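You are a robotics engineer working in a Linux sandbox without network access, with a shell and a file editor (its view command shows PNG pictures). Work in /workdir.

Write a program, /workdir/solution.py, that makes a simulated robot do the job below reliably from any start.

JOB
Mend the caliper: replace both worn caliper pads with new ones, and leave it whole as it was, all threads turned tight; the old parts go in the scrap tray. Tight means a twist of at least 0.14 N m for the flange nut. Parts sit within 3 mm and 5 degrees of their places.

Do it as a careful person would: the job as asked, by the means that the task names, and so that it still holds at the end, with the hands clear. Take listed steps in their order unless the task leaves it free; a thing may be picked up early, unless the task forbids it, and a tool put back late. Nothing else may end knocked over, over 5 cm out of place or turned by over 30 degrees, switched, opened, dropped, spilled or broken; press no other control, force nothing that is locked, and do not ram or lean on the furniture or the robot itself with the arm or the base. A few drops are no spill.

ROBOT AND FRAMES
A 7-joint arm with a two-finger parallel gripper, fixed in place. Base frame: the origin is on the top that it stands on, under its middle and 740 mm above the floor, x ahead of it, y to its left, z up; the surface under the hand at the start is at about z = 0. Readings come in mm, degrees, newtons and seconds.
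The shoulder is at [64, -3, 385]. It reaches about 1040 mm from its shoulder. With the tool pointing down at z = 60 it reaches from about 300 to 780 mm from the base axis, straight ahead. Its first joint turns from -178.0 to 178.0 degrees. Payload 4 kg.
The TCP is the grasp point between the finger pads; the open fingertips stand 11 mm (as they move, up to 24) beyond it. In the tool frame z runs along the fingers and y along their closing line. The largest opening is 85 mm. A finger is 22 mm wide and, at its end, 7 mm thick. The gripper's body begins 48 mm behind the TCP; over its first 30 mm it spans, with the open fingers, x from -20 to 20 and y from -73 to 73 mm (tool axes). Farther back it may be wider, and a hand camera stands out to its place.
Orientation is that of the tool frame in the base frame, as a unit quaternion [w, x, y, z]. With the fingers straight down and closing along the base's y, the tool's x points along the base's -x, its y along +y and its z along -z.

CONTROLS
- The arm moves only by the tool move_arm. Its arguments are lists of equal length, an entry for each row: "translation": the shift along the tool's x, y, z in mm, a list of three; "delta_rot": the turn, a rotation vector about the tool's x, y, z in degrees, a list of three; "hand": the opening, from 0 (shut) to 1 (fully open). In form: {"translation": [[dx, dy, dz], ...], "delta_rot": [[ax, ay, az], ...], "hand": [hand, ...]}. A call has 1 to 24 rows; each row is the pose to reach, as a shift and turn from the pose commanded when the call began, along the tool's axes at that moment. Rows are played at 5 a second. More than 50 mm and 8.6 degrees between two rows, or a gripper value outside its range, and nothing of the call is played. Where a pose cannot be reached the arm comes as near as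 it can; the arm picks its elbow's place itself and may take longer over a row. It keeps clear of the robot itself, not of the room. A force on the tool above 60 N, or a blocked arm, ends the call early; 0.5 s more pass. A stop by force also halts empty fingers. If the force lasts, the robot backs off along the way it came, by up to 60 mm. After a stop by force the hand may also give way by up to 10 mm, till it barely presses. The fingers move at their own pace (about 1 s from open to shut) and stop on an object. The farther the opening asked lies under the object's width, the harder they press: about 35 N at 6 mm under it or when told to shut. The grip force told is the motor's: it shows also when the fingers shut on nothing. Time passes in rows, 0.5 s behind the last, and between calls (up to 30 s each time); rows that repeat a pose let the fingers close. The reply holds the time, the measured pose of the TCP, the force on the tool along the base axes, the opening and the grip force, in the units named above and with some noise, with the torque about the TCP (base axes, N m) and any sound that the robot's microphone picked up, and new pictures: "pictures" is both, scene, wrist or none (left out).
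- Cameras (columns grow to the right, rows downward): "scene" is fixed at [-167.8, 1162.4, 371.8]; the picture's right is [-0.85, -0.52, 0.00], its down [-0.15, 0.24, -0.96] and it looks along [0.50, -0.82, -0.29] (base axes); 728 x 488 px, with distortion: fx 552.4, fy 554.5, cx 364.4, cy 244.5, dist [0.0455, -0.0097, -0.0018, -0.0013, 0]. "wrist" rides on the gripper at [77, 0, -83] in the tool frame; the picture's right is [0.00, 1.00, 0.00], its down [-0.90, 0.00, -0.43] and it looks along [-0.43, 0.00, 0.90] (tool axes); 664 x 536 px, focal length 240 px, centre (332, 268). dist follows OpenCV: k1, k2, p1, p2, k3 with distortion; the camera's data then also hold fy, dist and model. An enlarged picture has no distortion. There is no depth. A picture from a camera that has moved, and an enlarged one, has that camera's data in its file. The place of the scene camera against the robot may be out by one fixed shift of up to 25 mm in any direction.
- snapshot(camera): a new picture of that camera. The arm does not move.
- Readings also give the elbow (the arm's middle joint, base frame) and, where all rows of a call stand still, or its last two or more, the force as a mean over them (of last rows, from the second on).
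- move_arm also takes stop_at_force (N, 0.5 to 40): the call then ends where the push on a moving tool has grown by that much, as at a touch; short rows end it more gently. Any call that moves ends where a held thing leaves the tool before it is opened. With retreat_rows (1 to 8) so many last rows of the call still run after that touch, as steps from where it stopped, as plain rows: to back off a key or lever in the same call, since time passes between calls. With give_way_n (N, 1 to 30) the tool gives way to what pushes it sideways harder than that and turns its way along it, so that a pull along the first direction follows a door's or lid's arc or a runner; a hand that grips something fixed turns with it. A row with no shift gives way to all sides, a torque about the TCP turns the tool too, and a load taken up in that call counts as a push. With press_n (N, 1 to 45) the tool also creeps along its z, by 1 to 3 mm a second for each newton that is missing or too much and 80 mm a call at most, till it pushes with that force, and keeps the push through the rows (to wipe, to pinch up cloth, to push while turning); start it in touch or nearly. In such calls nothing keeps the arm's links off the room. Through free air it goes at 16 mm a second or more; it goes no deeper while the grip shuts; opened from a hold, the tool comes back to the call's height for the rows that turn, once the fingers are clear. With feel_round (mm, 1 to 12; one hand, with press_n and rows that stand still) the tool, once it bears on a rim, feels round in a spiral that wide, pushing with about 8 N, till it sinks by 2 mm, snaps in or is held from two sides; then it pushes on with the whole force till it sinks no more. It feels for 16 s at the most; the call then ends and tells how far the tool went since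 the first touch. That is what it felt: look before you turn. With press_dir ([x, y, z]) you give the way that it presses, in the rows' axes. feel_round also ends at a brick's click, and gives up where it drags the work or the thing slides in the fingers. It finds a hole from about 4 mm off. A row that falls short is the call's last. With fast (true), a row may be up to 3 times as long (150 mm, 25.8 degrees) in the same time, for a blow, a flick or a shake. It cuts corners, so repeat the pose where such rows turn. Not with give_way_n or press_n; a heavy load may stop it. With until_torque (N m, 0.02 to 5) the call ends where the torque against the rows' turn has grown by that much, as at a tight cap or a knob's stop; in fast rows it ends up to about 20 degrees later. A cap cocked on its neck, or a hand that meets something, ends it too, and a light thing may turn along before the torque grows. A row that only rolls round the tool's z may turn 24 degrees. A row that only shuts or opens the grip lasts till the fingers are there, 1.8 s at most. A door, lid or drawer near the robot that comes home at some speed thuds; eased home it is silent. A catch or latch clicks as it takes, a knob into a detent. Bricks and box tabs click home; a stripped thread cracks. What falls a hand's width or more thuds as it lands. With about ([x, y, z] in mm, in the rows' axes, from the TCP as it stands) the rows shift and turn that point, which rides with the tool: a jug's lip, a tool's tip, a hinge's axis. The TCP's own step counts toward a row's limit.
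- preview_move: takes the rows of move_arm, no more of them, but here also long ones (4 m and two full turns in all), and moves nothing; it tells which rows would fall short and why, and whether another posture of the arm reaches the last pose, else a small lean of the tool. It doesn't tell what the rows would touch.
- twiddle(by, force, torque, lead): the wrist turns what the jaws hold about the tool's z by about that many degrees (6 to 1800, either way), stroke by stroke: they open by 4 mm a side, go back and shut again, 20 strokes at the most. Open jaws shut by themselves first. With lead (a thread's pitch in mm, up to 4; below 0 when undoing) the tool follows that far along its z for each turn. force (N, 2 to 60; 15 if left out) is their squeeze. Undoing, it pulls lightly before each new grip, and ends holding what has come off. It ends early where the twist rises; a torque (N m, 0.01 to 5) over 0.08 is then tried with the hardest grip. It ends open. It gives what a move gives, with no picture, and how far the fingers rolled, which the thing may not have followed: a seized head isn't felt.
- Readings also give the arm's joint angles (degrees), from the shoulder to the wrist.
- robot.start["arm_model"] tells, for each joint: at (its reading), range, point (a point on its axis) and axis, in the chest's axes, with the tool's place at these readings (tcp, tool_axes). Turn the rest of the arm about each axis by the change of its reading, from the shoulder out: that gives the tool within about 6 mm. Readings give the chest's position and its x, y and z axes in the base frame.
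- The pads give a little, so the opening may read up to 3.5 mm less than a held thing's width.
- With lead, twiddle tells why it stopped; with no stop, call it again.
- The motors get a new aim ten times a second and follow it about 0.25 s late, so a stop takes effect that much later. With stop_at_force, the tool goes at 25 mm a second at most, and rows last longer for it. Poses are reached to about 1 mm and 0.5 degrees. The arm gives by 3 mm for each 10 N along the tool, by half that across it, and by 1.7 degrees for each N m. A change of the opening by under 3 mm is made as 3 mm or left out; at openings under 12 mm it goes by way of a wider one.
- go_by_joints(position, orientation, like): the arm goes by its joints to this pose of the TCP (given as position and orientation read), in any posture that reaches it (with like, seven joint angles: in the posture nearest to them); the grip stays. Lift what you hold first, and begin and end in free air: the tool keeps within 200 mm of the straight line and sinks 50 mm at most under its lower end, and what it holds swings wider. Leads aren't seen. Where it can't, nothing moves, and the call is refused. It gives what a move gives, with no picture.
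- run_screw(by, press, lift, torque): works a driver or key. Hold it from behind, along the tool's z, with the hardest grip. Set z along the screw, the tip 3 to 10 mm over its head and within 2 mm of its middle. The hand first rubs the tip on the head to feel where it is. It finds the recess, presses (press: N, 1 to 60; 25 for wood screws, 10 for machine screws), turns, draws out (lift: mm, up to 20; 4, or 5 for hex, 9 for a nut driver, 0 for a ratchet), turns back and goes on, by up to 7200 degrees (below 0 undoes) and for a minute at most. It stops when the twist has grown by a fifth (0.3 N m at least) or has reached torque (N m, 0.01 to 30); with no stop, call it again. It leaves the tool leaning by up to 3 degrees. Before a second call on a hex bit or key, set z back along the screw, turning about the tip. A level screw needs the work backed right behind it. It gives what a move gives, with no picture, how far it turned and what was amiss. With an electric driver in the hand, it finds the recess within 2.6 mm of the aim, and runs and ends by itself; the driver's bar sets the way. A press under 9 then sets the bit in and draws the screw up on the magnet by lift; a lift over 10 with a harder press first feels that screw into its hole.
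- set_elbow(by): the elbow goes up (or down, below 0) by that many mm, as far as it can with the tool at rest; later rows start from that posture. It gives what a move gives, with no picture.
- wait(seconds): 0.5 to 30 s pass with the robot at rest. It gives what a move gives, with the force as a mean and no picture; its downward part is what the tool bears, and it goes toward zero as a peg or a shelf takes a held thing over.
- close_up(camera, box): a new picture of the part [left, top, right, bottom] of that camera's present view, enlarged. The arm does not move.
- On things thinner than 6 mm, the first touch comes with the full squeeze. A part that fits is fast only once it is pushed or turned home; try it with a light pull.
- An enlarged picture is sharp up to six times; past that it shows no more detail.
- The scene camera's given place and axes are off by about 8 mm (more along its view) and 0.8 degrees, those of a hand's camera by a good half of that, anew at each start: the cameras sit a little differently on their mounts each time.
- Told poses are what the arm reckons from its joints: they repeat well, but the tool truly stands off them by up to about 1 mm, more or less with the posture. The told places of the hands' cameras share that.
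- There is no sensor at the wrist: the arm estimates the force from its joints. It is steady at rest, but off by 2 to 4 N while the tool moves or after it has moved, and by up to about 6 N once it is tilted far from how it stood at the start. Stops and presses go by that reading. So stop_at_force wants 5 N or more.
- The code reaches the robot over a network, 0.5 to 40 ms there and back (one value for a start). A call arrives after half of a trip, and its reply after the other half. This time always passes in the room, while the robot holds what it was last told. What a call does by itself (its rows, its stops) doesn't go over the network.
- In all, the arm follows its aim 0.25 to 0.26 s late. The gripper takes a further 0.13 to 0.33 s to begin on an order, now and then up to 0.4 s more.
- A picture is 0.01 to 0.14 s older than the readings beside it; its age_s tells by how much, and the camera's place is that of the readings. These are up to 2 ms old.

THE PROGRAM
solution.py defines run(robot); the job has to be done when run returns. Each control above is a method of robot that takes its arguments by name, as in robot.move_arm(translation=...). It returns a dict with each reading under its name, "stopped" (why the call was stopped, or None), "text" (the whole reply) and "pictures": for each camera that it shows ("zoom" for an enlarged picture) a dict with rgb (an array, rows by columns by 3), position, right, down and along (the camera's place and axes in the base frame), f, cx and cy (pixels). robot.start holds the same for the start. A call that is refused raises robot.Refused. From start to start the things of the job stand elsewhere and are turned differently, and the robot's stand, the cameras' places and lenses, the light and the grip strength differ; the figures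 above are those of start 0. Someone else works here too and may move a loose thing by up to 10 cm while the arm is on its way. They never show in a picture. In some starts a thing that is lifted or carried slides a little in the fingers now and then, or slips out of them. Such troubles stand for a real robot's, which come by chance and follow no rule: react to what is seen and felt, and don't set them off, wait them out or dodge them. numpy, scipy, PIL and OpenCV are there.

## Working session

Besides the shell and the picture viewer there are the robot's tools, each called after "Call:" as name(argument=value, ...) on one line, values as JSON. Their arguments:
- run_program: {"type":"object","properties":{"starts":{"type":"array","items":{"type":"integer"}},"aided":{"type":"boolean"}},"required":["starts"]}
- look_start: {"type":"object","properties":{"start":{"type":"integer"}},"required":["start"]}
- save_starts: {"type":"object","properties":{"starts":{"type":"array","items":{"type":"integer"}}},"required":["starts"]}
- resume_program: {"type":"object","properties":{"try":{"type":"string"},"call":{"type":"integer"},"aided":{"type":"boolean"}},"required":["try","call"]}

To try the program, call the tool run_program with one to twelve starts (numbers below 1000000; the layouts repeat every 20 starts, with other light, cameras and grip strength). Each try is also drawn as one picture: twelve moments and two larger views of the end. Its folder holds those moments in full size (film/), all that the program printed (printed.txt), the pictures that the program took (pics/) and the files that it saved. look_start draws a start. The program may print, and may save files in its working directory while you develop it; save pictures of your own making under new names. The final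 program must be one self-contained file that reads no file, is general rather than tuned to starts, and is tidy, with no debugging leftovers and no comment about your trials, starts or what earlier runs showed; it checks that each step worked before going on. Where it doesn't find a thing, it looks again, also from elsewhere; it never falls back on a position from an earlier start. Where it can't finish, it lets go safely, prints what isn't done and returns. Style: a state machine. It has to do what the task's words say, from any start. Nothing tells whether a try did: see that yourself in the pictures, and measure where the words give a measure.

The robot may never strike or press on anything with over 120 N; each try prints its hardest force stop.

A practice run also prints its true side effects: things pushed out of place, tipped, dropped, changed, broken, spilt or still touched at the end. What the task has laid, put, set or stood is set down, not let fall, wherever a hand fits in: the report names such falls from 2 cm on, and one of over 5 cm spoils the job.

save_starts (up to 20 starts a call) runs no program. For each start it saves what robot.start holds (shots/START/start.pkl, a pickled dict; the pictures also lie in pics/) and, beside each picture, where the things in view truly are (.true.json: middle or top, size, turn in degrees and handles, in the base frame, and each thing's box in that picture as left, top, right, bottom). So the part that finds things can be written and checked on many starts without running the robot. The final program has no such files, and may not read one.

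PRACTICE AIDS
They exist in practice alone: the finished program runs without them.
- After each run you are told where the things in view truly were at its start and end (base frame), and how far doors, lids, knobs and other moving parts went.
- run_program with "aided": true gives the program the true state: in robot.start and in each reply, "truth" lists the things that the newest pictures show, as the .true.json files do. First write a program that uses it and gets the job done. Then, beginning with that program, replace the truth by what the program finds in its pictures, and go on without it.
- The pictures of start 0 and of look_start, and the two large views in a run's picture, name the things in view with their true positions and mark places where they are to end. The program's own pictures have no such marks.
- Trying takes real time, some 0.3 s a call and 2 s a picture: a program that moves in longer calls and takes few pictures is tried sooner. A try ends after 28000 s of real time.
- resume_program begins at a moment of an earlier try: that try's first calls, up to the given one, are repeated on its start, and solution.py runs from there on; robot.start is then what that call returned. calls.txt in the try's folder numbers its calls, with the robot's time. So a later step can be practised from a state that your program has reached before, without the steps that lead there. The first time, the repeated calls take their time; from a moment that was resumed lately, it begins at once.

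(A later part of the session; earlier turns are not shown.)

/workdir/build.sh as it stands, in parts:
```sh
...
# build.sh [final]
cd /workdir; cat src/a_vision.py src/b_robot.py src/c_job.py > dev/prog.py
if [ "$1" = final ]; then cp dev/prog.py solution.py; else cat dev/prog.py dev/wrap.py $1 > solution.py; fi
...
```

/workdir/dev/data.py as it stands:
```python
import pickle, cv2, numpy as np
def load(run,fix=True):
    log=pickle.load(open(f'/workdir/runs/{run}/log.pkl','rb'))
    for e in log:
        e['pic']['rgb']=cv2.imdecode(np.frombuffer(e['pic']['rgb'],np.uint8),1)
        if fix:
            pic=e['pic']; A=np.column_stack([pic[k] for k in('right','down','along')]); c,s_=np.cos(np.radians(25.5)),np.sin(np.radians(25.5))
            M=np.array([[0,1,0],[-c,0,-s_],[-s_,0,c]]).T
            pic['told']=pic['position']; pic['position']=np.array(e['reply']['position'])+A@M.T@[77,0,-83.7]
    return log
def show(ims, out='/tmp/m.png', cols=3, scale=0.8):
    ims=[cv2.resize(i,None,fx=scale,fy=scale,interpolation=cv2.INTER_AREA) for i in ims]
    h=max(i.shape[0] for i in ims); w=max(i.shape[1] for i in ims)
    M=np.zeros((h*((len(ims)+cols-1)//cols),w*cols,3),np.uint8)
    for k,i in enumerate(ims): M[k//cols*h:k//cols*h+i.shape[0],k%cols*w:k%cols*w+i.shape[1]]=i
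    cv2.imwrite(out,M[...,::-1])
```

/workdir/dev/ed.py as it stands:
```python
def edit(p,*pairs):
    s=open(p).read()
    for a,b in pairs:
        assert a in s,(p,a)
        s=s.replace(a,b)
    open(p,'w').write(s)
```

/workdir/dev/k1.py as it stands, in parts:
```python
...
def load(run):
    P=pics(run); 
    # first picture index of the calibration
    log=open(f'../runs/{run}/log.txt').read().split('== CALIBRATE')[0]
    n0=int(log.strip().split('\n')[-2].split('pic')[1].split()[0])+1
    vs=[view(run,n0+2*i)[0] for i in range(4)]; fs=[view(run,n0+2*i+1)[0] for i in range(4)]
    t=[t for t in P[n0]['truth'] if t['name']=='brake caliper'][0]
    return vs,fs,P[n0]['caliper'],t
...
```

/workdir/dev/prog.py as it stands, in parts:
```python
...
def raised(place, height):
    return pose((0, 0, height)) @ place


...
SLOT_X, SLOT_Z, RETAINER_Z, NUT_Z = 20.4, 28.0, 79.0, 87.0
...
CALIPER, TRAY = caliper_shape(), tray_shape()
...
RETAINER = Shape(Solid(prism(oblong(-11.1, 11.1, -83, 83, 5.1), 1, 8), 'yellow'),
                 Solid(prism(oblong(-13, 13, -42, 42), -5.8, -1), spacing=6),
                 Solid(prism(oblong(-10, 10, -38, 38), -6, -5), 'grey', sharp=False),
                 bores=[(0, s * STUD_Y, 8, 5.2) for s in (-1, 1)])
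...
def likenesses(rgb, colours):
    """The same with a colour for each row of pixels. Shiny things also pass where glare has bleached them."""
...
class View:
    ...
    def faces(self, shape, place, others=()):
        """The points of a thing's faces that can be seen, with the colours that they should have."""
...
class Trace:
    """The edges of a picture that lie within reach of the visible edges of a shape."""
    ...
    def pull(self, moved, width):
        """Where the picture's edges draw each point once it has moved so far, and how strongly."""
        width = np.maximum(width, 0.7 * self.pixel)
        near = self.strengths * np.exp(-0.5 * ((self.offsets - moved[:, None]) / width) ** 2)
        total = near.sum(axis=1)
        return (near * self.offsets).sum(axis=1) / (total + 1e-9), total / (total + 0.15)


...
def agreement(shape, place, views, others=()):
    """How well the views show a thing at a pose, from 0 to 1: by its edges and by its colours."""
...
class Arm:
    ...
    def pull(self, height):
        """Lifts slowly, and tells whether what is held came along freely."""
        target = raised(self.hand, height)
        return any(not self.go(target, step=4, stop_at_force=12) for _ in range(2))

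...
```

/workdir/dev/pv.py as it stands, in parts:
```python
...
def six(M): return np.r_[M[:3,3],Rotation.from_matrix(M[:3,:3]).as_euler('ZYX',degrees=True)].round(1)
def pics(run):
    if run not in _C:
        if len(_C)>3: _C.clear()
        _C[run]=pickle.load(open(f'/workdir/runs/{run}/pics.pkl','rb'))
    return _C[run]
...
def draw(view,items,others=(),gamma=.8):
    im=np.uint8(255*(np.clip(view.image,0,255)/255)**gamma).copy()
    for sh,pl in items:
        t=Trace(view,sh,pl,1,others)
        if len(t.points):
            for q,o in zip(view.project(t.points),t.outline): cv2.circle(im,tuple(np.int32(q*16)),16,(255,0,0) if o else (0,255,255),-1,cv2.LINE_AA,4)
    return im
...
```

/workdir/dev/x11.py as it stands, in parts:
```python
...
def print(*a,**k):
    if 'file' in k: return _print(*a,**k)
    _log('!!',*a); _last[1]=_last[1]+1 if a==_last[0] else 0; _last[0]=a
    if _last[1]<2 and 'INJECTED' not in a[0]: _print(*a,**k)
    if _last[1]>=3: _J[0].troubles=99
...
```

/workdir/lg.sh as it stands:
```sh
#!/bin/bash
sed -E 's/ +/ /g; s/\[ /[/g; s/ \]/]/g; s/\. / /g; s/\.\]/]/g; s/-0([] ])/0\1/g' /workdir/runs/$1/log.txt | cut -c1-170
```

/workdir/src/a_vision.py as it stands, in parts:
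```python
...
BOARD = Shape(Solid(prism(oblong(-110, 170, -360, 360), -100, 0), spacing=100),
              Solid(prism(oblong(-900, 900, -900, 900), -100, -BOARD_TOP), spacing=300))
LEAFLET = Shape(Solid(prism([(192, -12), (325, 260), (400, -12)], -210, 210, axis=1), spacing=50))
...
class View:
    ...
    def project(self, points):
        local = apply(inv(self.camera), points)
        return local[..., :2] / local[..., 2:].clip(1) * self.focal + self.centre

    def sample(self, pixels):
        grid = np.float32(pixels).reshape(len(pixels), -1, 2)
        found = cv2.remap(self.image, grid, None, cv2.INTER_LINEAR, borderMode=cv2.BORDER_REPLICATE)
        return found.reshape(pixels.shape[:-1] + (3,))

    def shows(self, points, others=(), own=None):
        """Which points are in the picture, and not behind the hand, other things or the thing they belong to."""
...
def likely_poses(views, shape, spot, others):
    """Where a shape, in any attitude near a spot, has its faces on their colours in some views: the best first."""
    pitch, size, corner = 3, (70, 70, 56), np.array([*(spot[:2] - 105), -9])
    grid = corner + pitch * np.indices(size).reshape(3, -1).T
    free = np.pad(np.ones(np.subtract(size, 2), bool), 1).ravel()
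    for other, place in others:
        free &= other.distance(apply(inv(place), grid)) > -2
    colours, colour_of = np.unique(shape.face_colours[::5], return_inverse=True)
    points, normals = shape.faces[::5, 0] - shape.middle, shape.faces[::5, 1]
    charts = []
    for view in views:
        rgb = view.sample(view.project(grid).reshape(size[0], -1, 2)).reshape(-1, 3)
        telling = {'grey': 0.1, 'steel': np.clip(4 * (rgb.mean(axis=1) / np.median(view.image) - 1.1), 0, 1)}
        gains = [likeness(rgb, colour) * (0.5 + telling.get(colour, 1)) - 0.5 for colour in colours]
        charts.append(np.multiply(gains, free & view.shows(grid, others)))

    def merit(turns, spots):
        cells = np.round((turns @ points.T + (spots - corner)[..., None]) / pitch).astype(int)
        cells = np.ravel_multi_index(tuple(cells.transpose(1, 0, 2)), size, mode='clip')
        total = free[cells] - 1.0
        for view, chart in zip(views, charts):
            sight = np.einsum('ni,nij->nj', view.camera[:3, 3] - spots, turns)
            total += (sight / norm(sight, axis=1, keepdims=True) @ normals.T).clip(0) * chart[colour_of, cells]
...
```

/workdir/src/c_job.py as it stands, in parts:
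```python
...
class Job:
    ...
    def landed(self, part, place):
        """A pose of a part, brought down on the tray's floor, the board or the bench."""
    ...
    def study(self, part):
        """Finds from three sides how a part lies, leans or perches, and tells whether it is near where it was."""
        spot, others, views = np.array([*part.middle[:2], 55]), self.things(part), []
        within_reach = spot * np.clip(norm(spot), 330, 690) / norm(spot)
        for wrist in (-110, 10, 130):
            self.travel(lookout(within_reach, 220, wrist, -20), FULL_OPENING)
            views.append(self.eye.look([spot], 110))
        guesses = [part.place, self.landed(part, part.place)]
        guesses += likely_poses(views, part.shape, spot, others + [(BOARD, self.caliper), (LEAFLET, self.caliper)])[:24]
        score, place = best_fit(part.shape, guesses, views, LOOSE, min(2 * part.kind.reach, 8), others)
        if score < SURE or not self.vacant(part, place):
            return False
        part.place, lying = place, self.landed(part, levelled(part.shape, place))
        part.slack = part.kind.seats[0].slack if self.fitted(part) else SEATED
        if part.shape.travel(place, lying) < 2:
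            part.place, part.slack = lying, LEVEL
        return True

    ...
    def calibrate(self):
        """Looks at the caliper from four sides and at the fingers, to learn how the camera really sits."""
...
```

```bash
cd /workdir; python3 - <<'E'
import sys; sys.path.insert(0,'dev')
from ed import edit
edit('src/a_vision.py',
("""    charts = []
    for view in views:
        rgb = view.sample(view.project(grid).reshape(size[0], -1, 2)).reshape(-1, 3)
""","""    charts, twins = [], [thing for thing in others if thing[0] is shape]
    for view in views:
        rgb = view.sample(view.project(grid).reshape(size[0], -1, 2)).reshape(-1, 3)
        unclaimed = view.shows(grid, others) & view.shows(2 * grid - view.camera[:3, 3], twins)
"""),
("np.multiply(gains, free & view.shows(grid, others))","np.multiply(gains, free & unclaimed)"))
edit('src/c_job.py',
("""        guesses = [part.place, self.landed(part, part.place)]
        guesses += likely_poses(views, part.shape, spot, others + [(BOARD, self.caliper), (LEAFLET, self.caliper)])[:24]
""","""        likely = likely_poses(views, part.shape, spot, others + [(BOARD, self.caliper), (LEAFLET, self.caliper)])
        guesses = [part.place, self.landed(part, part.place), *likely[:24]]
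"""))
E
./build.sh dev/x11.py; cat dev/t17.py
```

```text
1490 dev/prog.py
"""offline study on logged three-view sets; saves the scenes"""
import sys,time,re,glob,os
from pv import *
TN={'nut':'flange nut','ret':'pad retainer','new':'new caliper pad','worn':'worn caliper pad'}
def sets(run):
    L=open(f'/workdir/runs/{run}/log.txt').read().split('\n'); out=[]; seen=[]
    for i,l in enumerate(L):
        if 'STUDY' in l:
            m=re.search(r'fit (\w+) pic (\d+)',L[i-1]); e=pics(run)[int(m[2])]; p=e['fits'][-1][1]
            if not any(k==m[1] and apart(p,q)<3 for k,q in seen): out.append((m[1],int(m[2])))
            seen.append((m[1],p))
    return out
scenes=pickle.load(open('scenes.pkl','rb')) if os.path.exists('scenes.pkl') else {}
for d in sorted(glob.glob('/workdir/runs/'+sys.argv[1]+'*')):
    run=os.path.basename(d)
    for kind,n in sets(run):
        vs=[view(run,k) for k in (n,n+1,n+2)]; views=[v for v,e in vs]; e=vs[0][1]; f=e['fits'][-1]
        others=[(SH[a],b) for a,b in f[3]]; shape=SH[kind]; spot=apply(f[4][0],shape.middle)
        tr=min([t for t in vs[2][1]['truth'] if t['name']==TN[kind]],key=lambda t:norm(t['centre']-spot))
        c=likely_poses(views,shape,spot,others+[(BOARD,e['caliper'])])
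        s,q=best_fit(shape,[f[4][0]]+c[:8],views,LOOSE,8,others)
        first=[i for i,p in enumerate(c) if shape.travel(p,q)<15][:1]
        print(run,kind,n,round(s,2),six(inv(e['caliper'])@q),'err',(apply(q,shape.middle)-tr['centre']).round(1),round(lean(q)),tr['tilt'],first,flush=True)
        scenes[run,n]=dict(kind=kind,place=q,others=f[3],caliper=e['caliper'])
pickle.dump(scenes,open('scenes.pkl','wb'))
```

```bash
cd /workdir/dev; sed -e "s/^for d in sorted.*/for run,n0 in [a.split(':') for a in sys.argv[1:]]:/" -e "/run=os.path.basename(d)/d" -e "s/for kind,n in sets(run):/for kind,n in [('worn',int(n0))]:/" -e "s/c\[:8\]/c[:24]/" -e '$d' t17.py > t21.py; timeout 550 python3 t21.py 057_start160:61 057_start161:47 057_start163:55 057_start173:57 057_start173:69
```

```text
057_start160 worn 61 0.34 [  2.  241.2   5.  100.4 -87.3 -11.6] err [ 0.   1.6 -0.1] 87 90 [0]
057_start161 worn 47 0.32 [  0.9 245.2   6.1 107.9 -89.  -15.6] err [-0.5 -0.2 -0.1] 89 90 []
057_start163 worn 55 0.38 [ -0.4 241.9   5.3  84.9 -86.3   5.7] err [-0.4  0.7  0.6] 86 90 [0]
057_start173 worn 57 0.32 [ -5.  244.3   5.1 101.4 -87.9 -12.8] err [-0.4  0.5 -0.8] 88 90 []
057_start173 worn 69 0.3 [ -4.7 244.1   6.   78.8 -89.1   9.8] err [-0.1  0.1 -0.5] 89 90 [0]
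```

Call:
run_program(starts=[164,167,175,176,178,179,182,186], aided=true)

```text
start 164: the program ran to its end; ended at 1283 s after 564 calls; force stops 0; side effects: none; picture: runs/058_start164/film.png
truly, at the start (base frame, mm): pad retainer middle [225.0, 530.0, 92.0], turned -90.0 degrees; new caliper pad middle [185.0, 300.0, 45.0], turned -90.0 degrees; new caliper pad middle [260.0, 300.0, 45.0], turned -90.0 degrees; flange nut middle [225.0, 600.0, 104.0], turned -90.0 degrees; flange nut middle [225.0, 460.0, 104.0], turned -90.0 degrees; worn caliper pad middle [206.0, 530.0, 73.0], turned -90.0 degrees; worn caliper pad middle [244.0, 530.0, 73.0], turned 90.0 degrees; scrap top [225.0, 780.0, 16.0], turned -90.0 degrees; caliper leaflet middle [529.0, 534.0, 133.0], turned -89.0 degrees; brake caliper middle [225.0, 530.0, 63.0], turned -90.0 degrees; caliper board middle [255.0, 530.0, 13.0], turned -90.0 degrees
truly, at the end (base frame, mm): pad retainer middle [225.0, 531.0, 92.0], turned 90.0 degrees; new caliper pad middle [210.0, 530.0, 73.0], turned -90.0 degrees; new caliper pad middle [240.0, 531.0, 73.0], turned 90.0 degrees; flange nut middle [225.0, 600.0, 110.0], turned -1.0 degrees; flange nut middle [225.0, 460.0, 104.0], turned -27.0 degrees; worn caliper pad middle [225.0, 821.0, 20.0], turned -180.0 degrees; worn caliper pad middle [224.0, 748.0, 20.0], turned 0.0 degrees; scrap top [225.0, 780.0, 16.0], turned -90.0 degrees; brake caliper middle [225.0, 530.0, 63.0], turned -90.0 degrees; caliper board middle [255.0, 530.0, 13.0], turned -90.0 degrees; scrap tray middle [225.0, 780.0, 27.0], turned -90.0 degrees; caliper leaflet middle [529.0, 534.0, 133.0], turned -89.0 degrees
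INSTALL: the fingers met something above the pad retainer
REACHED
clock 1282.8

start 167: the program ran to its end; ended at 857 s after 365 calls; force stops 0; side effects: none; picture: runs/058_start167/film.png
truly, at the start (base frame, mm): pad retainer middle [275.0, 480.0, 92.0], turned -90.0 degrees; new caliper pad middle [235.0, 250.0, 45.0], turned -90.0 degrees; new caliper pad middle [310.0, 250.0, 45.0], turned -90.0 degrees; flange nut middle [275.0, 550.0, 104.0], turned -90.0 degrees; flange nut middle [275.0, 410.0, 104.0], turned -90.0 degrees; worn caliper pad middle [256.0, 480.0, 73.0], turned -90.0 degrees; worn caliper pad middle [294.0, 480.0, 73.0], turned 90.0 degrees; scrap top [275.0, 730.0, 16.0], turned -90.0 degrees; caliper leaflet middle [570.0, 447.0, 133.0], turned -88.0 degrees; brake caliper middle [275.0, 480.0, 63.0], turned -90.0 degrees; caliper board middle [305.0, 480.0, 13.0], turned -90.0 degrees
truly, at the end (base frame, mm): pad retainer middle [396.0, 501.0, 19.0], turned -90.0 degrees; new caliper pad middle [262.0, 479.0, 96.0], turned -90.0 degrees; new caliper pad middle [311.0, 250.0, 45.0], turned -90.0 degrees; flange nut middle [388.0, 331.0, 18.0], turned 0.0 degrees; flange nut middle [388.0, 379.0, 18.0], turned -1.0 degrees; worn caliper pad middle [276.0, 773.0, 20.0], turned 180.0 degrees; worn caliper pad middle [275.0, 699.0, 20.0], turned 0.0 degrees; scrap top [275.0, 730.0, 16.0], turned -90.0 degrees; brake caliper middle [275.0, 480.0, 63.0], turned -90.0 degrees; caliper board middle [305.0, 480.0, 13.0], turned -90.0 degrees; scrap tray middle [275.0, 730.0, 27.0], turned -90.0 degrees; caliper leaflet middle [570.0, 447.0, 133.0], turned -88.0 degrees
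INSTALL: the new pad is stuck
INSTALL: the new pad is stuck
Not done: install (new pad), install (new pad), install (pad retainer), install (flange nut), install (flange nut)
clock 856.7

start 175: the program ran to its end; ended at 1403 s after 607 calls; force stops 0; side effects: none; picture: runs/058_start175/film.png
truly, at the start (base frame, mm): pad retainer middle [275.0, 480.0, 92.0], turned -90.0 degrees; new caliper pad middle [236.0, 250.0, 45.0], turned -90.0 degrees; new caliper pad middle [311.0, 250.0, 45.0], turned -90.0 degrees; flange nut middle [275.0, 550.0, 104.0], turned -90.0 degrees; flange nut middle [275.0, 410.0, 104.0], turned -90.0 degrees; worn caliper pad middle [256.0, 480.0, 73.0], turned -90.0 degrees; worn caliper pad middle [294.0, 480.0, 73.0], turned 90.0 degrees; scrap top [275.0, 730.0, 16.0], turned -90.0 degrees; brake caliper middle [275.0, 480.0, 63.0], turned -90.0 degrees; caliper board middle [305.0, 480.0, 13.0], turned -90.0 degrees; caliper leaflet middle [577.0, 454.0, 133.0], turned -91.0 degrees
truly, at the end (base frame, mm): pad retainer middle [275.0, 480.0, 92.0], turned -90.0 degrees; new caliper pad middle [261.0, 480.0, 73.0], turned -90.0 degrees; new caliper pad middle [290.0, 479.0, 73.0], turned 90.0 degrees; flange nut middle [275.0, 550.0, 110.0], turned 56.0 degrees; flange nut middle [275.0, 410.0, 104.0], turned -30.0 degrees; worn caliper pad middle [276.0, 770.0, 20.0], turned -179.0 degrees; worn caliper pad middle [274.0, 692.0, 20.0], turned 2.0 degrees; scrap top [275.0, 730.0, 16.0], turned -90.0 degrees; brake caliper middle [275.0, 480.0, 63.0], turned -90.0 degrees; caliper board middle [305.0, 480.0, 13.0], turned -90.0 degrees; scrap tray middle [275.0, 730.0, 27.0], turned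 -90.0 degrees; caliper leaflet middle [577.0, 454.0, 133.0], turned -91.0 degrees
REACHED
clock 1402.9

start 176: the program ran to its end; ended at 1282 s after 520 calls; force stops 0; side effects: none; picture: runs/058_start176/film.png
truly, at the start (base frame, mm): pad retainer middle [275.0, 480.0, 92.0], turned -90.0 degrees; new caliper pad middle [235.0, 250.0, 45.0], turned -90.0 degrees; new caliper pad middle [310.0, 250.0, 45.0], turned -90.0 degrees; flange nut middle [275.0, 550.0, 104.0], turned -90.0 degrees; flange nut middle [275.0, 410.0, 104.0], turned -90.0 degrees; worn caliper pad middle [256.0, 480.0, 73.0], turned -90.0 degrees; worn caliper pad middle [294.0, 480.0, 73.0], turned 90.0 degrees; scrap top [275.0, 730.0, 16.0], turned -90.0 degrees; brake caliper middle [275.0, 480.0, 63.0], turned -90.0 degrees; caliper board middle [305.0, 480.0, 13.0], turned -90.0 degrees; caliper leaflet middle [557.0, 467.0, 133.0], turned -90.0 degrees
truly, at the end (base frame, mm): pad retainer middle [265.0, 581.0, 83.0], turned -81.0 degrees; new caliper pad middle [260.0, 481.0, 73.0], turned -90.0 degrees; new caliper pad middle [289.0, 480.0, 73.0], turned 90.0 degrees; flange nut middle [386.0, 332.0, 18.0], turned 0.0 degrees; flange nut middle [388.0, 381.0, 18.0], turned 0.0 degrees; worn caliper pad middle [275.0, 768.0, 20.0], turned -179.0 degrees; worn caliper pad middle [276.0, 699.0, 20.0], turned 0.0 degrees; scrap top [275.0, 730.0, 16.0], turned -90.0 degrees; brake caliper middle [275.0, 480.0, 63.0], turned -90.0 degrees; caliper board middle [305.0, 480.0, 13.0], turned -90.0 degrees; scrap tray middle [275.0, 730.0, 27.0], turned -90.0 degrees; caliper leaflet middle [557.0, 467.0, 133.0], turned -90.0 degrees
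PARK: there is no way to take the pad retainer where it is to go
PARK: there is no way to take the pad retainer where it is to go
Not done: install (pad retainer), install (flange nut), install (flange nut)
clock 1282.2

start 178: the program ran to its end; ended at 245 s after 167 calls; force stops 0; side effects: none; picture: runs/058_start178/film.png
truly, at the start (base frame, mm): pad retainer middle [275.0, 480.0, 92.0], turned -90.0 degrees; new caliper pad middle [235.0, 250.0, 45.0], turned -90.0 degrees; new caliper pad middle [310.0, 250.0, 45.0], turned -90.0 degrees; flange nut middle [275.0, 550.0, 104.0], turned -90.0 degrees; flange nut middle [275.0, 410.0, 104.0], turned -90.0 degrees; worn caliper pad middle [256.0, 480.0, 73.0], turned -90.0 degrees; worn caliper pad middle [294.0, 480.0, 73.0], turned 90.0 degrees; scrap top [275.0, 730.0, 16.0], turned -90.0 degrees; blue shorts middle [295.0, -24.0, 33.0], its own corners (two of the hem, then the upper outer ends) [[287.0, -76.0, 1.0], [404.0, -71.0, 1.0], [418.0, 37.0, 3.0], [269.0, 64.0, 3.0]], the middle of its top edge [374.0, -7.0, 1.0], 18% lying open
truly, at the end (base frame, mm): pad retainer middle [275.0, 480.0, 92.0], turned -90.0 degrees; new caliper pad middle [235.0, 250.0, 45.0], turned -90.0 degrees; new caliper pad middle [310.0, 250.0, 45.0], turned -90.0 degrees; flange nut middle [275.0, 550.0, 104.0], turned -90.0 degrees; flange nut middle [275.0, 410.0, 104.0], turned -90.0 degrees; worn caliper pad middle [256.0, 480.0, 73.0], turned -90.0 degrees; worn caliper pad middle [294.0, 480.0, 73.0], turned 90.0 degrees; scrap top [275.0, 730.0, 16.0], turned -90.0 degrees; brake caliper middle [275.0, 480.0, 63.0], turned -90.0 degrees; caliper board middle [305.0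, 480.0, 13.0], turned -90.0 degrees; caliper leaflet middle [580.0, 480.0, 133.0], turned -90.0 degrees; scrap tray middle [275.0, 730.0, 27.0], turned -90.0 degrees
CALIBRATE: the views of the caliper do not agree
CALIBRATE: the views of the caliper do not agree
Not done: the whole job
clock 245.4

start 179: the program ran to its end; ended at 1262 s after 531 calls; force stops 0; side effects: none; picture: runs/058_start179/film.png
truly, at the start (base frame, mm): pad retainer middle [275.0, 480.0, 92.0], turned -90.0 degrees; new caliper pad middle [235.0, 250.0, 45.0], turned -90.0 degrees; new caliper pad middle [310.0, 250.0, 45.0], turned -90.0 degrees; flange nut middle [275.0, 550.0, 104.0], turned -90.0 degrees; flange nut middle [275.0, 410.0, 104.0], turned -90.0 degrees; worn caliper pad middle [256.0, 480.0, 73.0], turned -90.0 degrees; worn caliper pad middle [294.0, 480.0, 73.0], turned 90.0 degrees; scrap top [275.0, 730.0, 16.0], turned -90.0 degrees; brake caliper middle [275.0, 480.0, 63.0], turned -90.0 degrees
truly, at the end (base frame, mm): pad retainer middle [275.0, 481.0, 92.0], turned -90.0 degrees; new caliper pad middle [260.0, 479.0, 73.0], turned -90.0 degrees; new caliper pad middle [290.0, 481.0, 73.0], turned 90.0 degrees; flange nut middle [275.0, 550.0, 110.0], turned 58.0 degrees; flange nut middle [275.0, 410.0, 104.0], turned 35.0 degrees; worn caliper pad middle [274.0, 758.0, 20.0], turned -179.0 degrees; worn caliper pad middle [275.0, 690.0, 20.0], turned 0.0 degrees; scrap top [275.0, 730.0, 16.0], turned -90.0 degrees; brake caliper middle [275.0, 480.0, 63.0], turned -90.0 degrees; caliper board middle [305.0, 480.0, 13.0], turned -90.0 degrees; scrap tray middle [275.0, 730.0, 27.0], turned -90.0 degrees; caliper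 leaflet middle [580.0, 480.0, 133.0], turned -90.0 degrees
INSTALL: the fingers met something above the pad retainer
RECOVER: the arm fell short of a pose
REACHED
clock 1262.2

start 182: the program ran to its end; ended at 1454 s after 610 calls; force stops 0; side effects: none; picture: runs/058_start182/film.png
truly, at the start (base frame, mm): pad retainer middle [275.0, 430.0, 92.0], turned -90.0 degrees; new caliper pad middle [236.0, 200.0, 45.0], turned -90.0 degrees; new caliper pad middle [311.0, 200.0, 45.0], turned -90.0 degrees; flange nut middle [275.0, 500.0, 104.0], turned -90.0 degrees; flange nut middle [275.0, 360.0, 104.0], turned -90.0 degrees; worn caliper pad middle [256.0, 430.0, 73.0], turned -90.0 degrees; worn caliper pad middle [294.0, 430.0, 73.0], turned 90.0 degrees; scrap top [275.0, 680.0, 16.0], turned -90.0 degrees; brake caliper middle [275.0, 430.0, 63.0], turned -90.0 degrees; caliper board middle [305.0, 430.0, 13.0], turned -90.0 degrees; scrap tray middle [275.0, 680.0, 27.0], turned -90.0 degrees
truly, at the end (base frame, mm): pad retainer middle [275.0, 431.0, 92.0], turned -90.0 degrees; new caliper pad middle [290.0, 431.0, 73.0], turned 90.0 degrees; new caliper pad middle [260.0, 431.0, 73.0], turned -90.0 degrees; flange nut middle [387.0, 280.0, 18.0], turned 0.0 degrees; flange nut middle [403.0, 375.0, 18.0], turned 0.0 degrees; worn caliper pad middle [271.0, 717.0, 20.0], turned -176.0 degrees; worn caliper pad middle [275.0, 649.0, 20.0], turned 0.0 degrees; scrap top [275.0, 680.0, 16.0], turned -90.0 degrees; brake caliper middle [275.0, 430.0, 63.0], turned -90.0 degrees; caliper board middle [305.0, 430.0, 13.0], turned -90.0 degrees; caliper leaflet middle [580.0, 430.0, 133.0], turned -90.0 degrees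; scrap tray middle [275.0, 680.0, 27.0], turned -90.0 degrees
INSTALL: the fingers missed the flange nut
PARK: the fingers met something above the flange nut
PARK: there is no way to take the flange nut where it is to go
PARK: there is no way to take the flange nut where it is to go
Not done: install (flange nut), install (flange nut)
clock 1454.1

start 186: the program ran to its end; ended at 1389 s after 603 calls; force stops 0; side effects: none; picture: runs/058_start186/film.png
truly, at the start (base frame, mm): pad retainer middle [225.0, 480.0, 92.0], turned -90.0 degrees; new caliper pad middle [185.0, 250.0, 45.0], turned -90.0 degrees; new caliper pad middle [260.0, 250.0, 45.0], turned -90.0 degrees; flange nut middle [225.0, 550.0, 104.0], turned -90.0 degrees; flange nut middle [225.0, 410.0, 104.0], turned -90.0 degrees; worn caliper pad middle [206.0, 480.0, 73.0], turned -90.0 degrees; worn caliper pad middle [244.0, 480.0, 73.0], turned 90.0 degrees; scrap top [225.0, 730.0, 16.0], turned -90.0 degrees; brake caliper middle [225.0, 480.0, 63.0], turned -90.0 degrees
truly, at the end (base frame, mm): pad retainer middle [225.0, 480.0, 92.0], turned -90.0 degrees; new caliper pad middle [240.0, 481.0, 73.0], turned 90.0 degrees; new caliper pad middle [210.0, 481.0, 73.0], turned -90.0 degrees; flange nut middle [225.0, 551.0, 110.0], turned 61.0 degrees; flange nut middle [225.0, 411.0, 104.0], turned -86.0 degrees; worn caliper pad middle [225.0, 772.0, 20.0], turned -180.0 degrees; worn caliper pad middle [225.0, 698.0, 20.0], turned 0.0 degrees; scrap top [225.0, 730.0, 16.0], turned -90.0 degrees; brake caliper middle [225.0, 481.0, 63.0], turned -90.0 degrees; caliper board middle [255.0, 480.0, 13.0], turned -90.0 degrees; scrap tray middle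 [225.0, 730.0, 27.0], turned -90.0 degrees; caliper leaflet middle [518.0, 496.0, 133.0], turned -87.0 degrees
INSTALL: the fingers missed the flange nut
REACHED
clock 1389.0
```

```bash
cd /workdir; ./lg.sh 058_start178 | head -30 | cut -c1-140; for r in 167 176 182; do echo == $r; ./lg.sh 058_start$r | grep -vE 'fit caliper|caliper \[|swing|swung' | tail -42 | head -30 | cut -c1-150; done
```

```text
0 == FIND_CALIPER
1 elbow [-25 18 -58 96 16 75 144] [-18 15 -47 96 12 74 149] 0.1
3 fit caliper pic 1 0.25 [284.2 478.9 12 -0.2 0 0] err [9.2 -1.1 -0.1] tilt 0 <<<<
5 elbow [5 20 -48 92 15 74 120] [11 18 -38 92 11 73 124] 0.9
6 swing from [11 16 -39 85 10 83 125] [174 15 790]
11 swung [41 12 2 86 -1 82 46] [369 258 440 -95]
12 fit caliper pic 3 0.16 [273.5 471.4 12 -0.1 0 0] err [-1.5 -8.6 -0.1] tilt 0 <<<<
15 swing from [40 12 1 86 0 82 46] [132 55 796]
20 swung [46 12 8 86 -2 82 -43] [368 259 439 175]
22 fit caliper pic 5 0.16 [266.3 482.3 12 -0.4 0 0] err [-8.7 2.3 -0.1] tilt 0 <<<<
24 swing from [45 12 7 86 -1 82 -44] [129 62 795]
29 swung [51 12 15 86 -3 82 -132] [369 258 440 85]
31 fit caliper pic 7 0.18 [277.1 488.7 12 -0.1 0 0] err [2.1 8.7 -0.1] tilt 0 <<<<
34 fit caliper pic 9 0.23 [270.8 489 12 -0.3 0 0] err [-4.2 9 -0.1] tilt 0 <<<<
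34 == CALIBRATE
38 swing from [71 37 2 80 -1 62 -138] [147 238 720]
43 swung [65 38 -10 80 7 63 -54] [239 503 265 -158]
46 swing from [60 34 -10 88 7 59 -50] [180 198 736]
51 swung [59 34 -11 88 7 59 39] [257 456 265 -68]
53 swing from [56 38 -12 80 8 63 43] [209 212 716]
59 swung [59 38 -6 80 4 63 136] [303 475 265 22]
60 !! CALIBRATE: the views of the caliper do not agree
60 == RECOVER
62 fingers 42.3 42.5 0.1
62 swing from [60 46 -6 76 5 58 135] [218 261 675]
63 swung [60 46 -6 76 5 58 135] [317 507 200 22]
63 == FIND_CALIPER
65 fit caliper pic 19 0.18 [8.9 1 0.5 -0.3 0 0] err [7.5 1.2 -0.1] tilt 0 <<<<
68 swing from [60 23 -9 72 3 86 133] [144 137 774]
73 swung [70 22 6 72 -2 86 48] [250 433 440 -68]
== 167
631 plan [0 0 48.7 -90 0 0] 18.0 seat [-20.4 0] 0
655 fit new pic 58 0.67 [-20.7 1.5 54.3 0.3 3.4 5.6] err [0 0.3 -0.5] tilt 7
655 plan [0 0 48.7 -90 0 0] 18.0 seat [-20.4 0] 0
660 lower short -0.6 lateral [-0.6 -0.2] hand [-16.9 -5.9 126.2 -90.3 5.4 -3.2] F [2.2, -0.1, 0.6] q [60 44 -7 96 -1 36 26]
662 fingers 0 4.7 40.3
664 !! INSTALL: the new pad is stuck
664 == RECOVER
666 fingers 20 20.2 0.0
696 fit new pic 59 0.60 [-20.4 1.3 54.2 0.3 3.3 5.2] err [0.2 0.4 -0.6] tilt 6
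696 STUDY True [-20.4 1.3 54.2 0.3 3.3 5.2] other err [0.2 0.4 -0.6] tilt 6
696 == INSTALL
696 plan [0 0 48.7 -90 0 0] 18.0 seat [-20.4 0] 0
719 fit new pic 62 0.66 [-20.7 1.5 54.3 0.3 3.2 5.2] err [-0.1 0.6 -0.4] tilt 6
719 plan [0 0 48.7 -90 0 0] 18.0 seat [-20.4 0] 0
724 lower short -0.6 lateral [0.4 0.1] hand [-16.2 -5 126.2 -90 5.5 -3.4] F [1.4, 0.1, 2.6] q [60 45 -7 96 -1 36 27]
726 fingers 0 4.7 39.3
728 !! INSTALL: the new pad is stuck
728 == RECOVER
729 fingers 20 20.2 0.0
759 fit new pic 63 0.59 [-20.2 1.1 54.1 0.3 3.2 4.8] err [0.3 0.4 -0.7] tilt 6
759 STUDY True [-20.2 1.1 54.1 0.3 3.2 4.8] other err [0.3 0.4 -0.7] tilt 6
759 == INSTALL
759 plan [0 0 48.7 -90 0 0] 18.0 seat [-20.4 0] 0
782 fit new pic 66 0.67 [-20.7 1.3 54 0.3 3.2 4.9] err [-0.1 0.6 -0.7] tilt 6
782 plan [0 0 48.7 -90 0 0] 18.0 seat [-20.4 0] 0
787 lower short -0.1 lateral [0.2 0.7] hand [-16.4 -4.1 126.5 -90.3 4.8 -3.2] F [1.2, 1.5, 0.6] q [60 45 -6 95 -1 38 26]
788 fingers 0 4.7 39.6
791 !! INSTALL: the new pad is stuck
791 == RECOVER
792 fingers 20 20.2 0.0
== 176
1061 fit ret pic 123 0.12 [195.1 -139.5 7 46.3 52.4 39.8] err [206.1 -240.1 -63.4] tilt 58 <<<<
1061 fit ret pic 124 0.01 [190.1 -140.5 7.2 9.5 33.8 9.6] err [200.9 -241.1 -62.9] tilt 58 <<<<
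1061 fit ret pic 125 0.39 [185.3 -99.9 89.8 159.7 -64.3 17.3] err [196.3 -200.5 19.3] tilt 58 <<<<
1061 fit ret pic 126 0.43 [168.1 -101.9 117.5 -53.4 42.5 -42.5] err [179.1 -202.5 47.2] tilt 58 <<<<
1061 fit ret pic 127 0.00 [114.2 -205.8 95.1 172.6 -25.1 9] err [124.9 -306.4 25.1] tilt 58 <<<<
1079 fit ret pic 128 0.00 [-0.9 -0.7 6.1 179.7 0.1 0.1] err [9 -101.6 -63.8] tilt 58 <<<<
1079 fit ret pic 130 0.39 [-16 63.3 6 0.7 0 0] err [-6.1 -37.6 -63.9] tilt 58 <<<<
1079 fit ret pic 131 0.40 [-16.1 64.6 6 0.5 0 0] err [-6.3 -36.4 -63.9] tilt 58 <<<<
1079 fit ret pic 132 0.35 [-16.2 80.2 6 0.7 0 0] err [-6.4 -20.7 -63.9] tilt 58 <<<<
1079 fit ret pic 133 0.06 [-7.9 0.1 79.8 1.1 0 0] err [2 -100.8 9.9] tilt 58 <<<<
1079 fit ret pic 134 0.44 [-16.6 84.6 4.3 1.5 2.4 -8.9] err [-6.8 -16.1 -65.6] tilt 58 <<<<
1079 fit ret pic 135 0.43 [-15.1 67.1 20 0.5 2.4 5.1] err [-5.2 -33.9 -49.8] tilt 58 <<<<
1079 fit ret pic 136 0.62 [-9.5 100.1 64.8 19.8 -6.5 -59] err [-0.1 0 -5.6] tilt 58 <<<<
1114 fit ret pic 137 0.61 [-9.1 99.8 69.7 19.1 -6.3 -58] err [0.3 -0.3 -0.7] tilt 58
1114 STUDY True [-9.1 99.8 69.7 19.1 -6.3 -58] other err [0.3 -0.3 -0.7] tilt 58
1114 == INSTALL
1114 == PARK
1114 !! PARK: there is no way to take the pad retainer where it is to go
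1114 == RECOVER
1130 fingers 85.0 84.7 0.0
1164 fit ret pic 140 0.61 [-9.3 99.8 70 19.1 -6.3 -58] err [0.2 -0.3 -0.3] tilt 58
1164 STUDY True [-9.3 99.8 70 19.1 -6.3 -58] other err [0.2 -0.3 -0.3] tilt 58
1164 == INSTALL
1164 == PARK
1164 !! PARK: there is no way to take the pad retainer where it is to go
1164 == RECOVER
1179 fingers 85.0 84.7 0.1
1214 fit ret pic 143 0.60 [-9.1 99.8 70 19.6 -6.6 -57.9] err [0.3 -0.3 -0.3] tilt 58
1214 STUDY True [-9.1 99.8 70 19.6 -6.6 -57.9] other err [0.3 -0.3 -0.3] tilt 58
1214 == INSTALL
== 182
1194 fit nut pic 106 0.01 [52 -87.6 0 69.5 0 0] err [-76.3 -33.1 -1.2] tilt 180 <<<<
1194 fit nut pic 107 0.18 [0.5 -70.1 122.3 41.8 0 0] err [-127.8 -15.5 121.1] tilt 180 <<<<
1194 fit nut pic 108 0.00 [0.5 69.8 96 0 0 0] err [-127.4 124.4 94.8] tilt 180 <<<<
1194 fit nut pic 109 0.50 [129.2 -55.4 5.4 32.1 -18.4 -11.9] err [-1 -1 3.9] tilt 180 <<<<
1226 fit nut pic 110 0.42 [129.4 -55.5 6.1 34.8 -23.9 -16.2] err [-1.3 -1.1 4.3] tilt 180 <<<<
1226 STUDY True [129.4 -55.5 6.1 34.8 -23.9 -16.2] other err [-1.3 -1.1 4.3] tilt 180 <<<<
1226 plan [0 0 2.6 150 0 0] 30.0 seat [112 -100] 0
1253 fit nut pic 113 0.56 [129.7 -55.4 5.8 54.9 -17.1 -23.4] err [-1.1 -1.1 4] tilt 180 <<<<
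1253 plan [0 0 2.6 135 0 0] 32.0 seat [112 -100] 0
1260 lower short 8.6 lateral [-1.1 0] hand [115.8 -55.2 38 -172.6 27.8 3.2] F [-1.3, -1.0, 4.0] q [84 58 30 113 31 2 -94]
1260 !! PARK: the fingers met something above the flange nut
1260 == RECOVER
1261 fingers 44.3 44.4 0.1
1290 fit nut pic 114 0.42 [129.6 -54.3 5.9 53.6 -31.2 -16.3] err [-1.4 -1.2 3.8] tilt 180 <<<<
1290 STUDY True [129.6 -54.3 5.9 53.6 -31.2 -16.3] other err [-1.4 -1.2 3.8] tilt 180 <<<<
1290 == INSTALL
1290 == PARK
1290 !! PARK: there is no way to take the flange nut where it is to go
1290 == RECOVER
1305 fingers 85.0 84.7 0.1
1340 fit nut pic 117 0.42 [129.9 -54.6 5.8 55.4 -30.1 -18.5] err [-1.2 -1.4 3.6] tilt 180 <<<<
1340 STUDY True [129.9 -54.6 5.8 55.4 -30.1 -18.5] other err [-1.2 -1.4 3.6] tilt 180 <<<<
1340 == INSTALL
1340 == PARK
1340 !! PARK: there is no way to take the flange nut where it is to go
1340 == RECOVER
1354 fingers 85.0 84.7 0.0
1389 fit nut pic 120 0.39 [129.9 -54.1 6.5 59.9 -32.6 -17.6] err [-1.1 -1.4 4.3] tilt 180 <<<<
1389 STUDY True [129.9 -54.1 6.5 59.9 -32.6 -17.6] other err [-1.1 -1.4 4.3] tilt 180 <<<<
1389 == INSTALL
```

View /workdir/runs/058_start178/film.png

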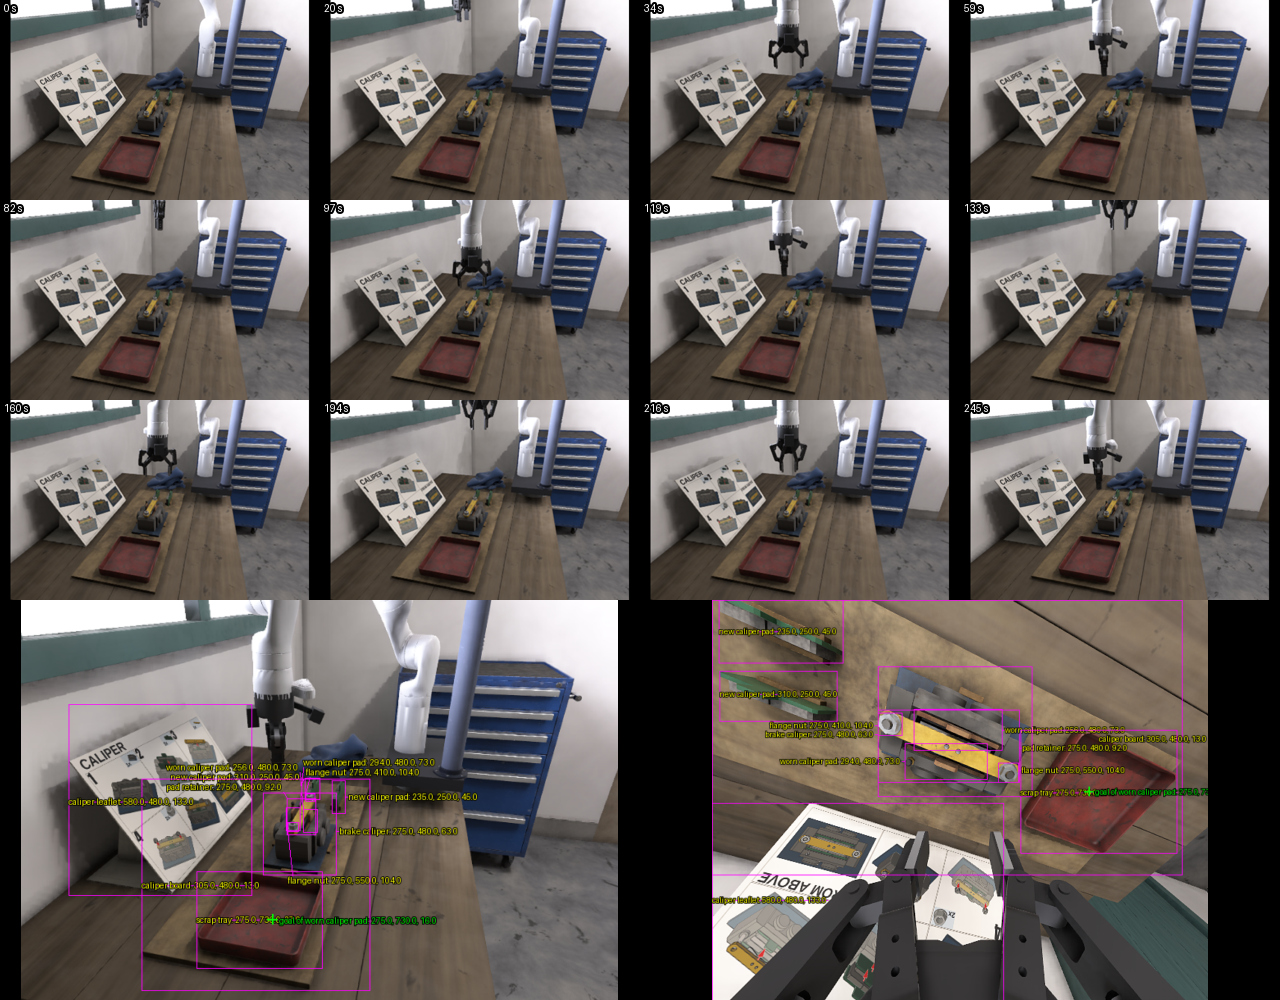

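```bash
cd /workdir/dev; cat > t22.py <<'E'
"""replay of the calibration of runs"""
import sys,re,glob,os
from pv import *
def parts(shape,place,v,others):
    tr=Trace(v,shape,place,1,others); e=tr.pull(np.zeros(len(tr.points)),.5)[1]
    pts,w=v.faces(shape,place,others); rgb=v.sample(v.project(pts)); c=likenesses(rgb,w)
    t=np.log((rgb[...,::2]+8)/(rgb[...,1:2]+8))
    return f"e{e.mean():.2f} c{c.mean():.2f} grey {np.median(t[w=='grey'],0).round(3).tolist()} lum {np.median(rgb[w=='grey']):.0f}"
np.set_printoptions(precision=3)
for a in sys.argv[1:]:
  for d in sorted(glob.glob('/workdir/runs/'+a+'*')):
    run=os.path.basename(d); P=pics(run)
    n=[i for i,e in enumerate(P) if 'fits' not in e and i>8 and 'fits' in P[i-1]]
    n=[i for i in n if all('fits' not in P[k] for k in range(i,i+8))][0]
    vs=[view(run,k)[0] for k in range(n,n+8)]; views,fv=vs[::2],vs[1::2]
    m,c=calibrate(views,fv,P[n]['caliper']); r=[(RETAINER,raised(c,RETAINER_Z))]
    print(run,'white',P[n]['white'].round(3).tolist(),'mount',six(m),[round(agreement(CALIPER,c,[v],r),2) for v in views],parts(CALIPER,c,views[1],r),flush=True)
    if len(sys.argv)==2 and len(a)>8: show([draw(v,[(CALIPER,c)],r) for v in views],cols=4,scale=.62)
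E
python3 t22.py 058_start178; timeout 500 python3 t22.py 058 057
```

```text
058_start178 white [0.986, 0.982, 1.032] mount [-0.5 -6.  -4.8 -0.1  0.2  0.2] [0.28, 0.22, 0.24, 0.19] e0.50 c0.44 grey [0.03099999949336052, -0.07900000363588333] lum 89
058_start164 white [1.03, 0.998, 0.972] mount [-2.1  5.5  1.4  0.4  0.1  0.1] [0.45, 0.34, 0.48, 0.35] e0.62 c0.55 grey [0.02199999988079071, -0.050999999046325684] lum 110
058_start167 white [1.055, 0.994, 0.951] mount [ 2.2  2.3  4.   0.2  0.2 -0.1] [0.52, 0.43, 0.54, 0.43] e0.65 c0.67 grey [0.0010000000474974513, -0.02199999988079071] lum 65
058_start175 white [1.055, 0.986, 0.959] mount [-4.9  0.3  4.8  0.3 -0.   0.7] [0.49, 0.41, 0.38, 0.42] e0.65 c0.64 grey [-0.004999999888241291, -0.032999999821186066] lum 83Traceback (most recent call last):
  File "/workdir/dev/t22.py", line 14, in <module>
    n=[i for i in n if all('fits' not in P[k] for k in range(i,i+8))][0]
                       ~~~^^^^^^^^^^^^^^^^^^^^^^^^^^^^^^^^^^^^^^^^^^
  File "/workdir/dev/t22.py", line 14, in <genexpr>
    n=[i for i in n if all('fits' not in P[k] for k in range(i,i+8))][0]
                                         ~^^^
IndexError: list index out of range
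```

View /tmp/m.png

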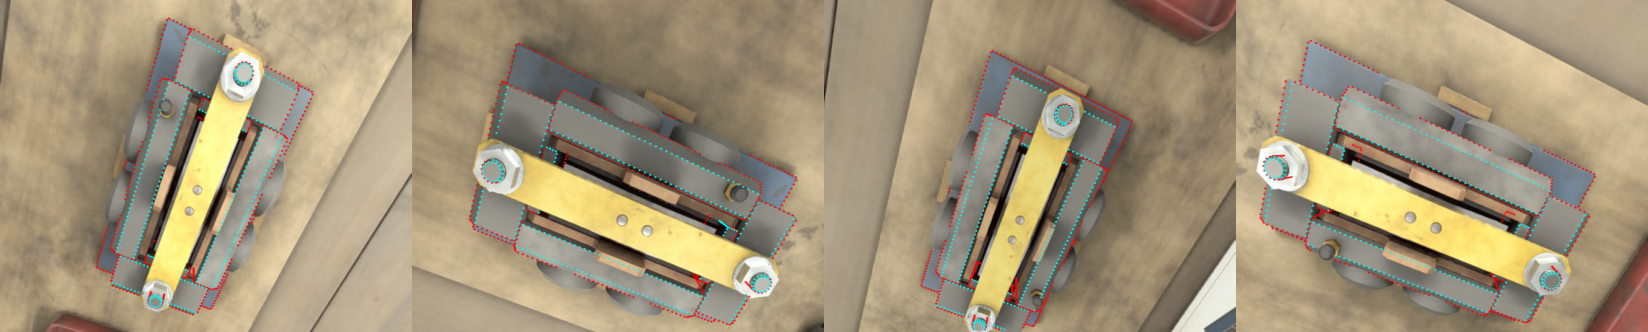

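```bash
cd /workdir/dev; du -sh ../runs; df -h /workdir | tail -1; cat > t23.py <<'E'
import pickle,glob,os,re,numpy as np
seen={}
for d in sorted(glob.glob('/workdir/runs/*'),reverse=True):
    s=d.split('start')[-1]
    if s in seen or not os.path.exists(d+'/pics.pkl'): continue
    try: P=pickle.load(open(d+'/pics.pkl','rb'))
    except Exception: continue
    a,b=P[0]['white'],P[-1]['white']
    if np.allclose(a,b): continue
    t=np.log(b/a); sc=[e['fits'][0][2] for e in P[:10] if 'fits' in e]
    seen[s]=(round(t[0]-t[1],3),round(t[2]-t[1],3),os.path.basename(d),np.round(sc,2).tolist())
L=sorted(seen.values(),key=lambda e:e[1]); print(len(L))
for e in L[:8]+L[-4:]: print(e)
print(np.percentile([e[0] for e in L],[0,10,50,90,100]),np.percentile([e[1] for e in L],[0,10,50,90,100]))
E
timeout 560 python3 t23.py
```

```text
13G	../runs
/dev/vda        252G   15G   68G  18% /
80
(np.float64(0.032), np.float64(-0.077), '023_start28', [0.22, 0.21, 0.25, 0.22, 0.21])
(np.float64(0.029), np.float64(-0.065), '033_start72', [0.36, 0.31, 0.34, 0.26, 0.32])
(np.float64(0.032), np.float64(-0.059), '032_start73', [0.43, 0.33, 0.31, 0.33, 0.46])
(np.float64(0.029), np.float64(-0.058), '014_start14', [0.22, 0.29])
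(np.float64(0.026), np.float64(-0.055), '023_start58', [0.21, 0.24, 0.33, 0.19, 0.28])
(np.float64(0.03), np.float64(-0.055), '014_start16', [0.21, 0.44])
(np.float64(0.018), np.float64(-0.054), '013_start3', [0.21, 0.39])
(np.float64(0.031), np.float64(-0.053), '053_start143', [0.25, 0.22, 0.25, 0.26, 0.27])
(np.float64(-0.033), np.float64(0.014), '023_start47', [0.27, 0.25, 0.26, 0.22, 0.25])
(np.float64(-0.026), np.float64(0.024), '033_start63', [0.48, 0.42, 0.39, 0.37, 0.45])
(np.float64(-0.027), np.float64(0.028), '045_start1013', [0.29, 0.35, 0.28, 0.31, 0.3])
(np.float64(-0.057), np.float64(0.047), '058_start186', [0.21, 0.31, 0.25, 0.32, 0.29])
[-0.057  -0.011   0.01    0.0251  0.032 ] [-0.077  -0.0521 -0.019   0.0051  0.047 ]
```

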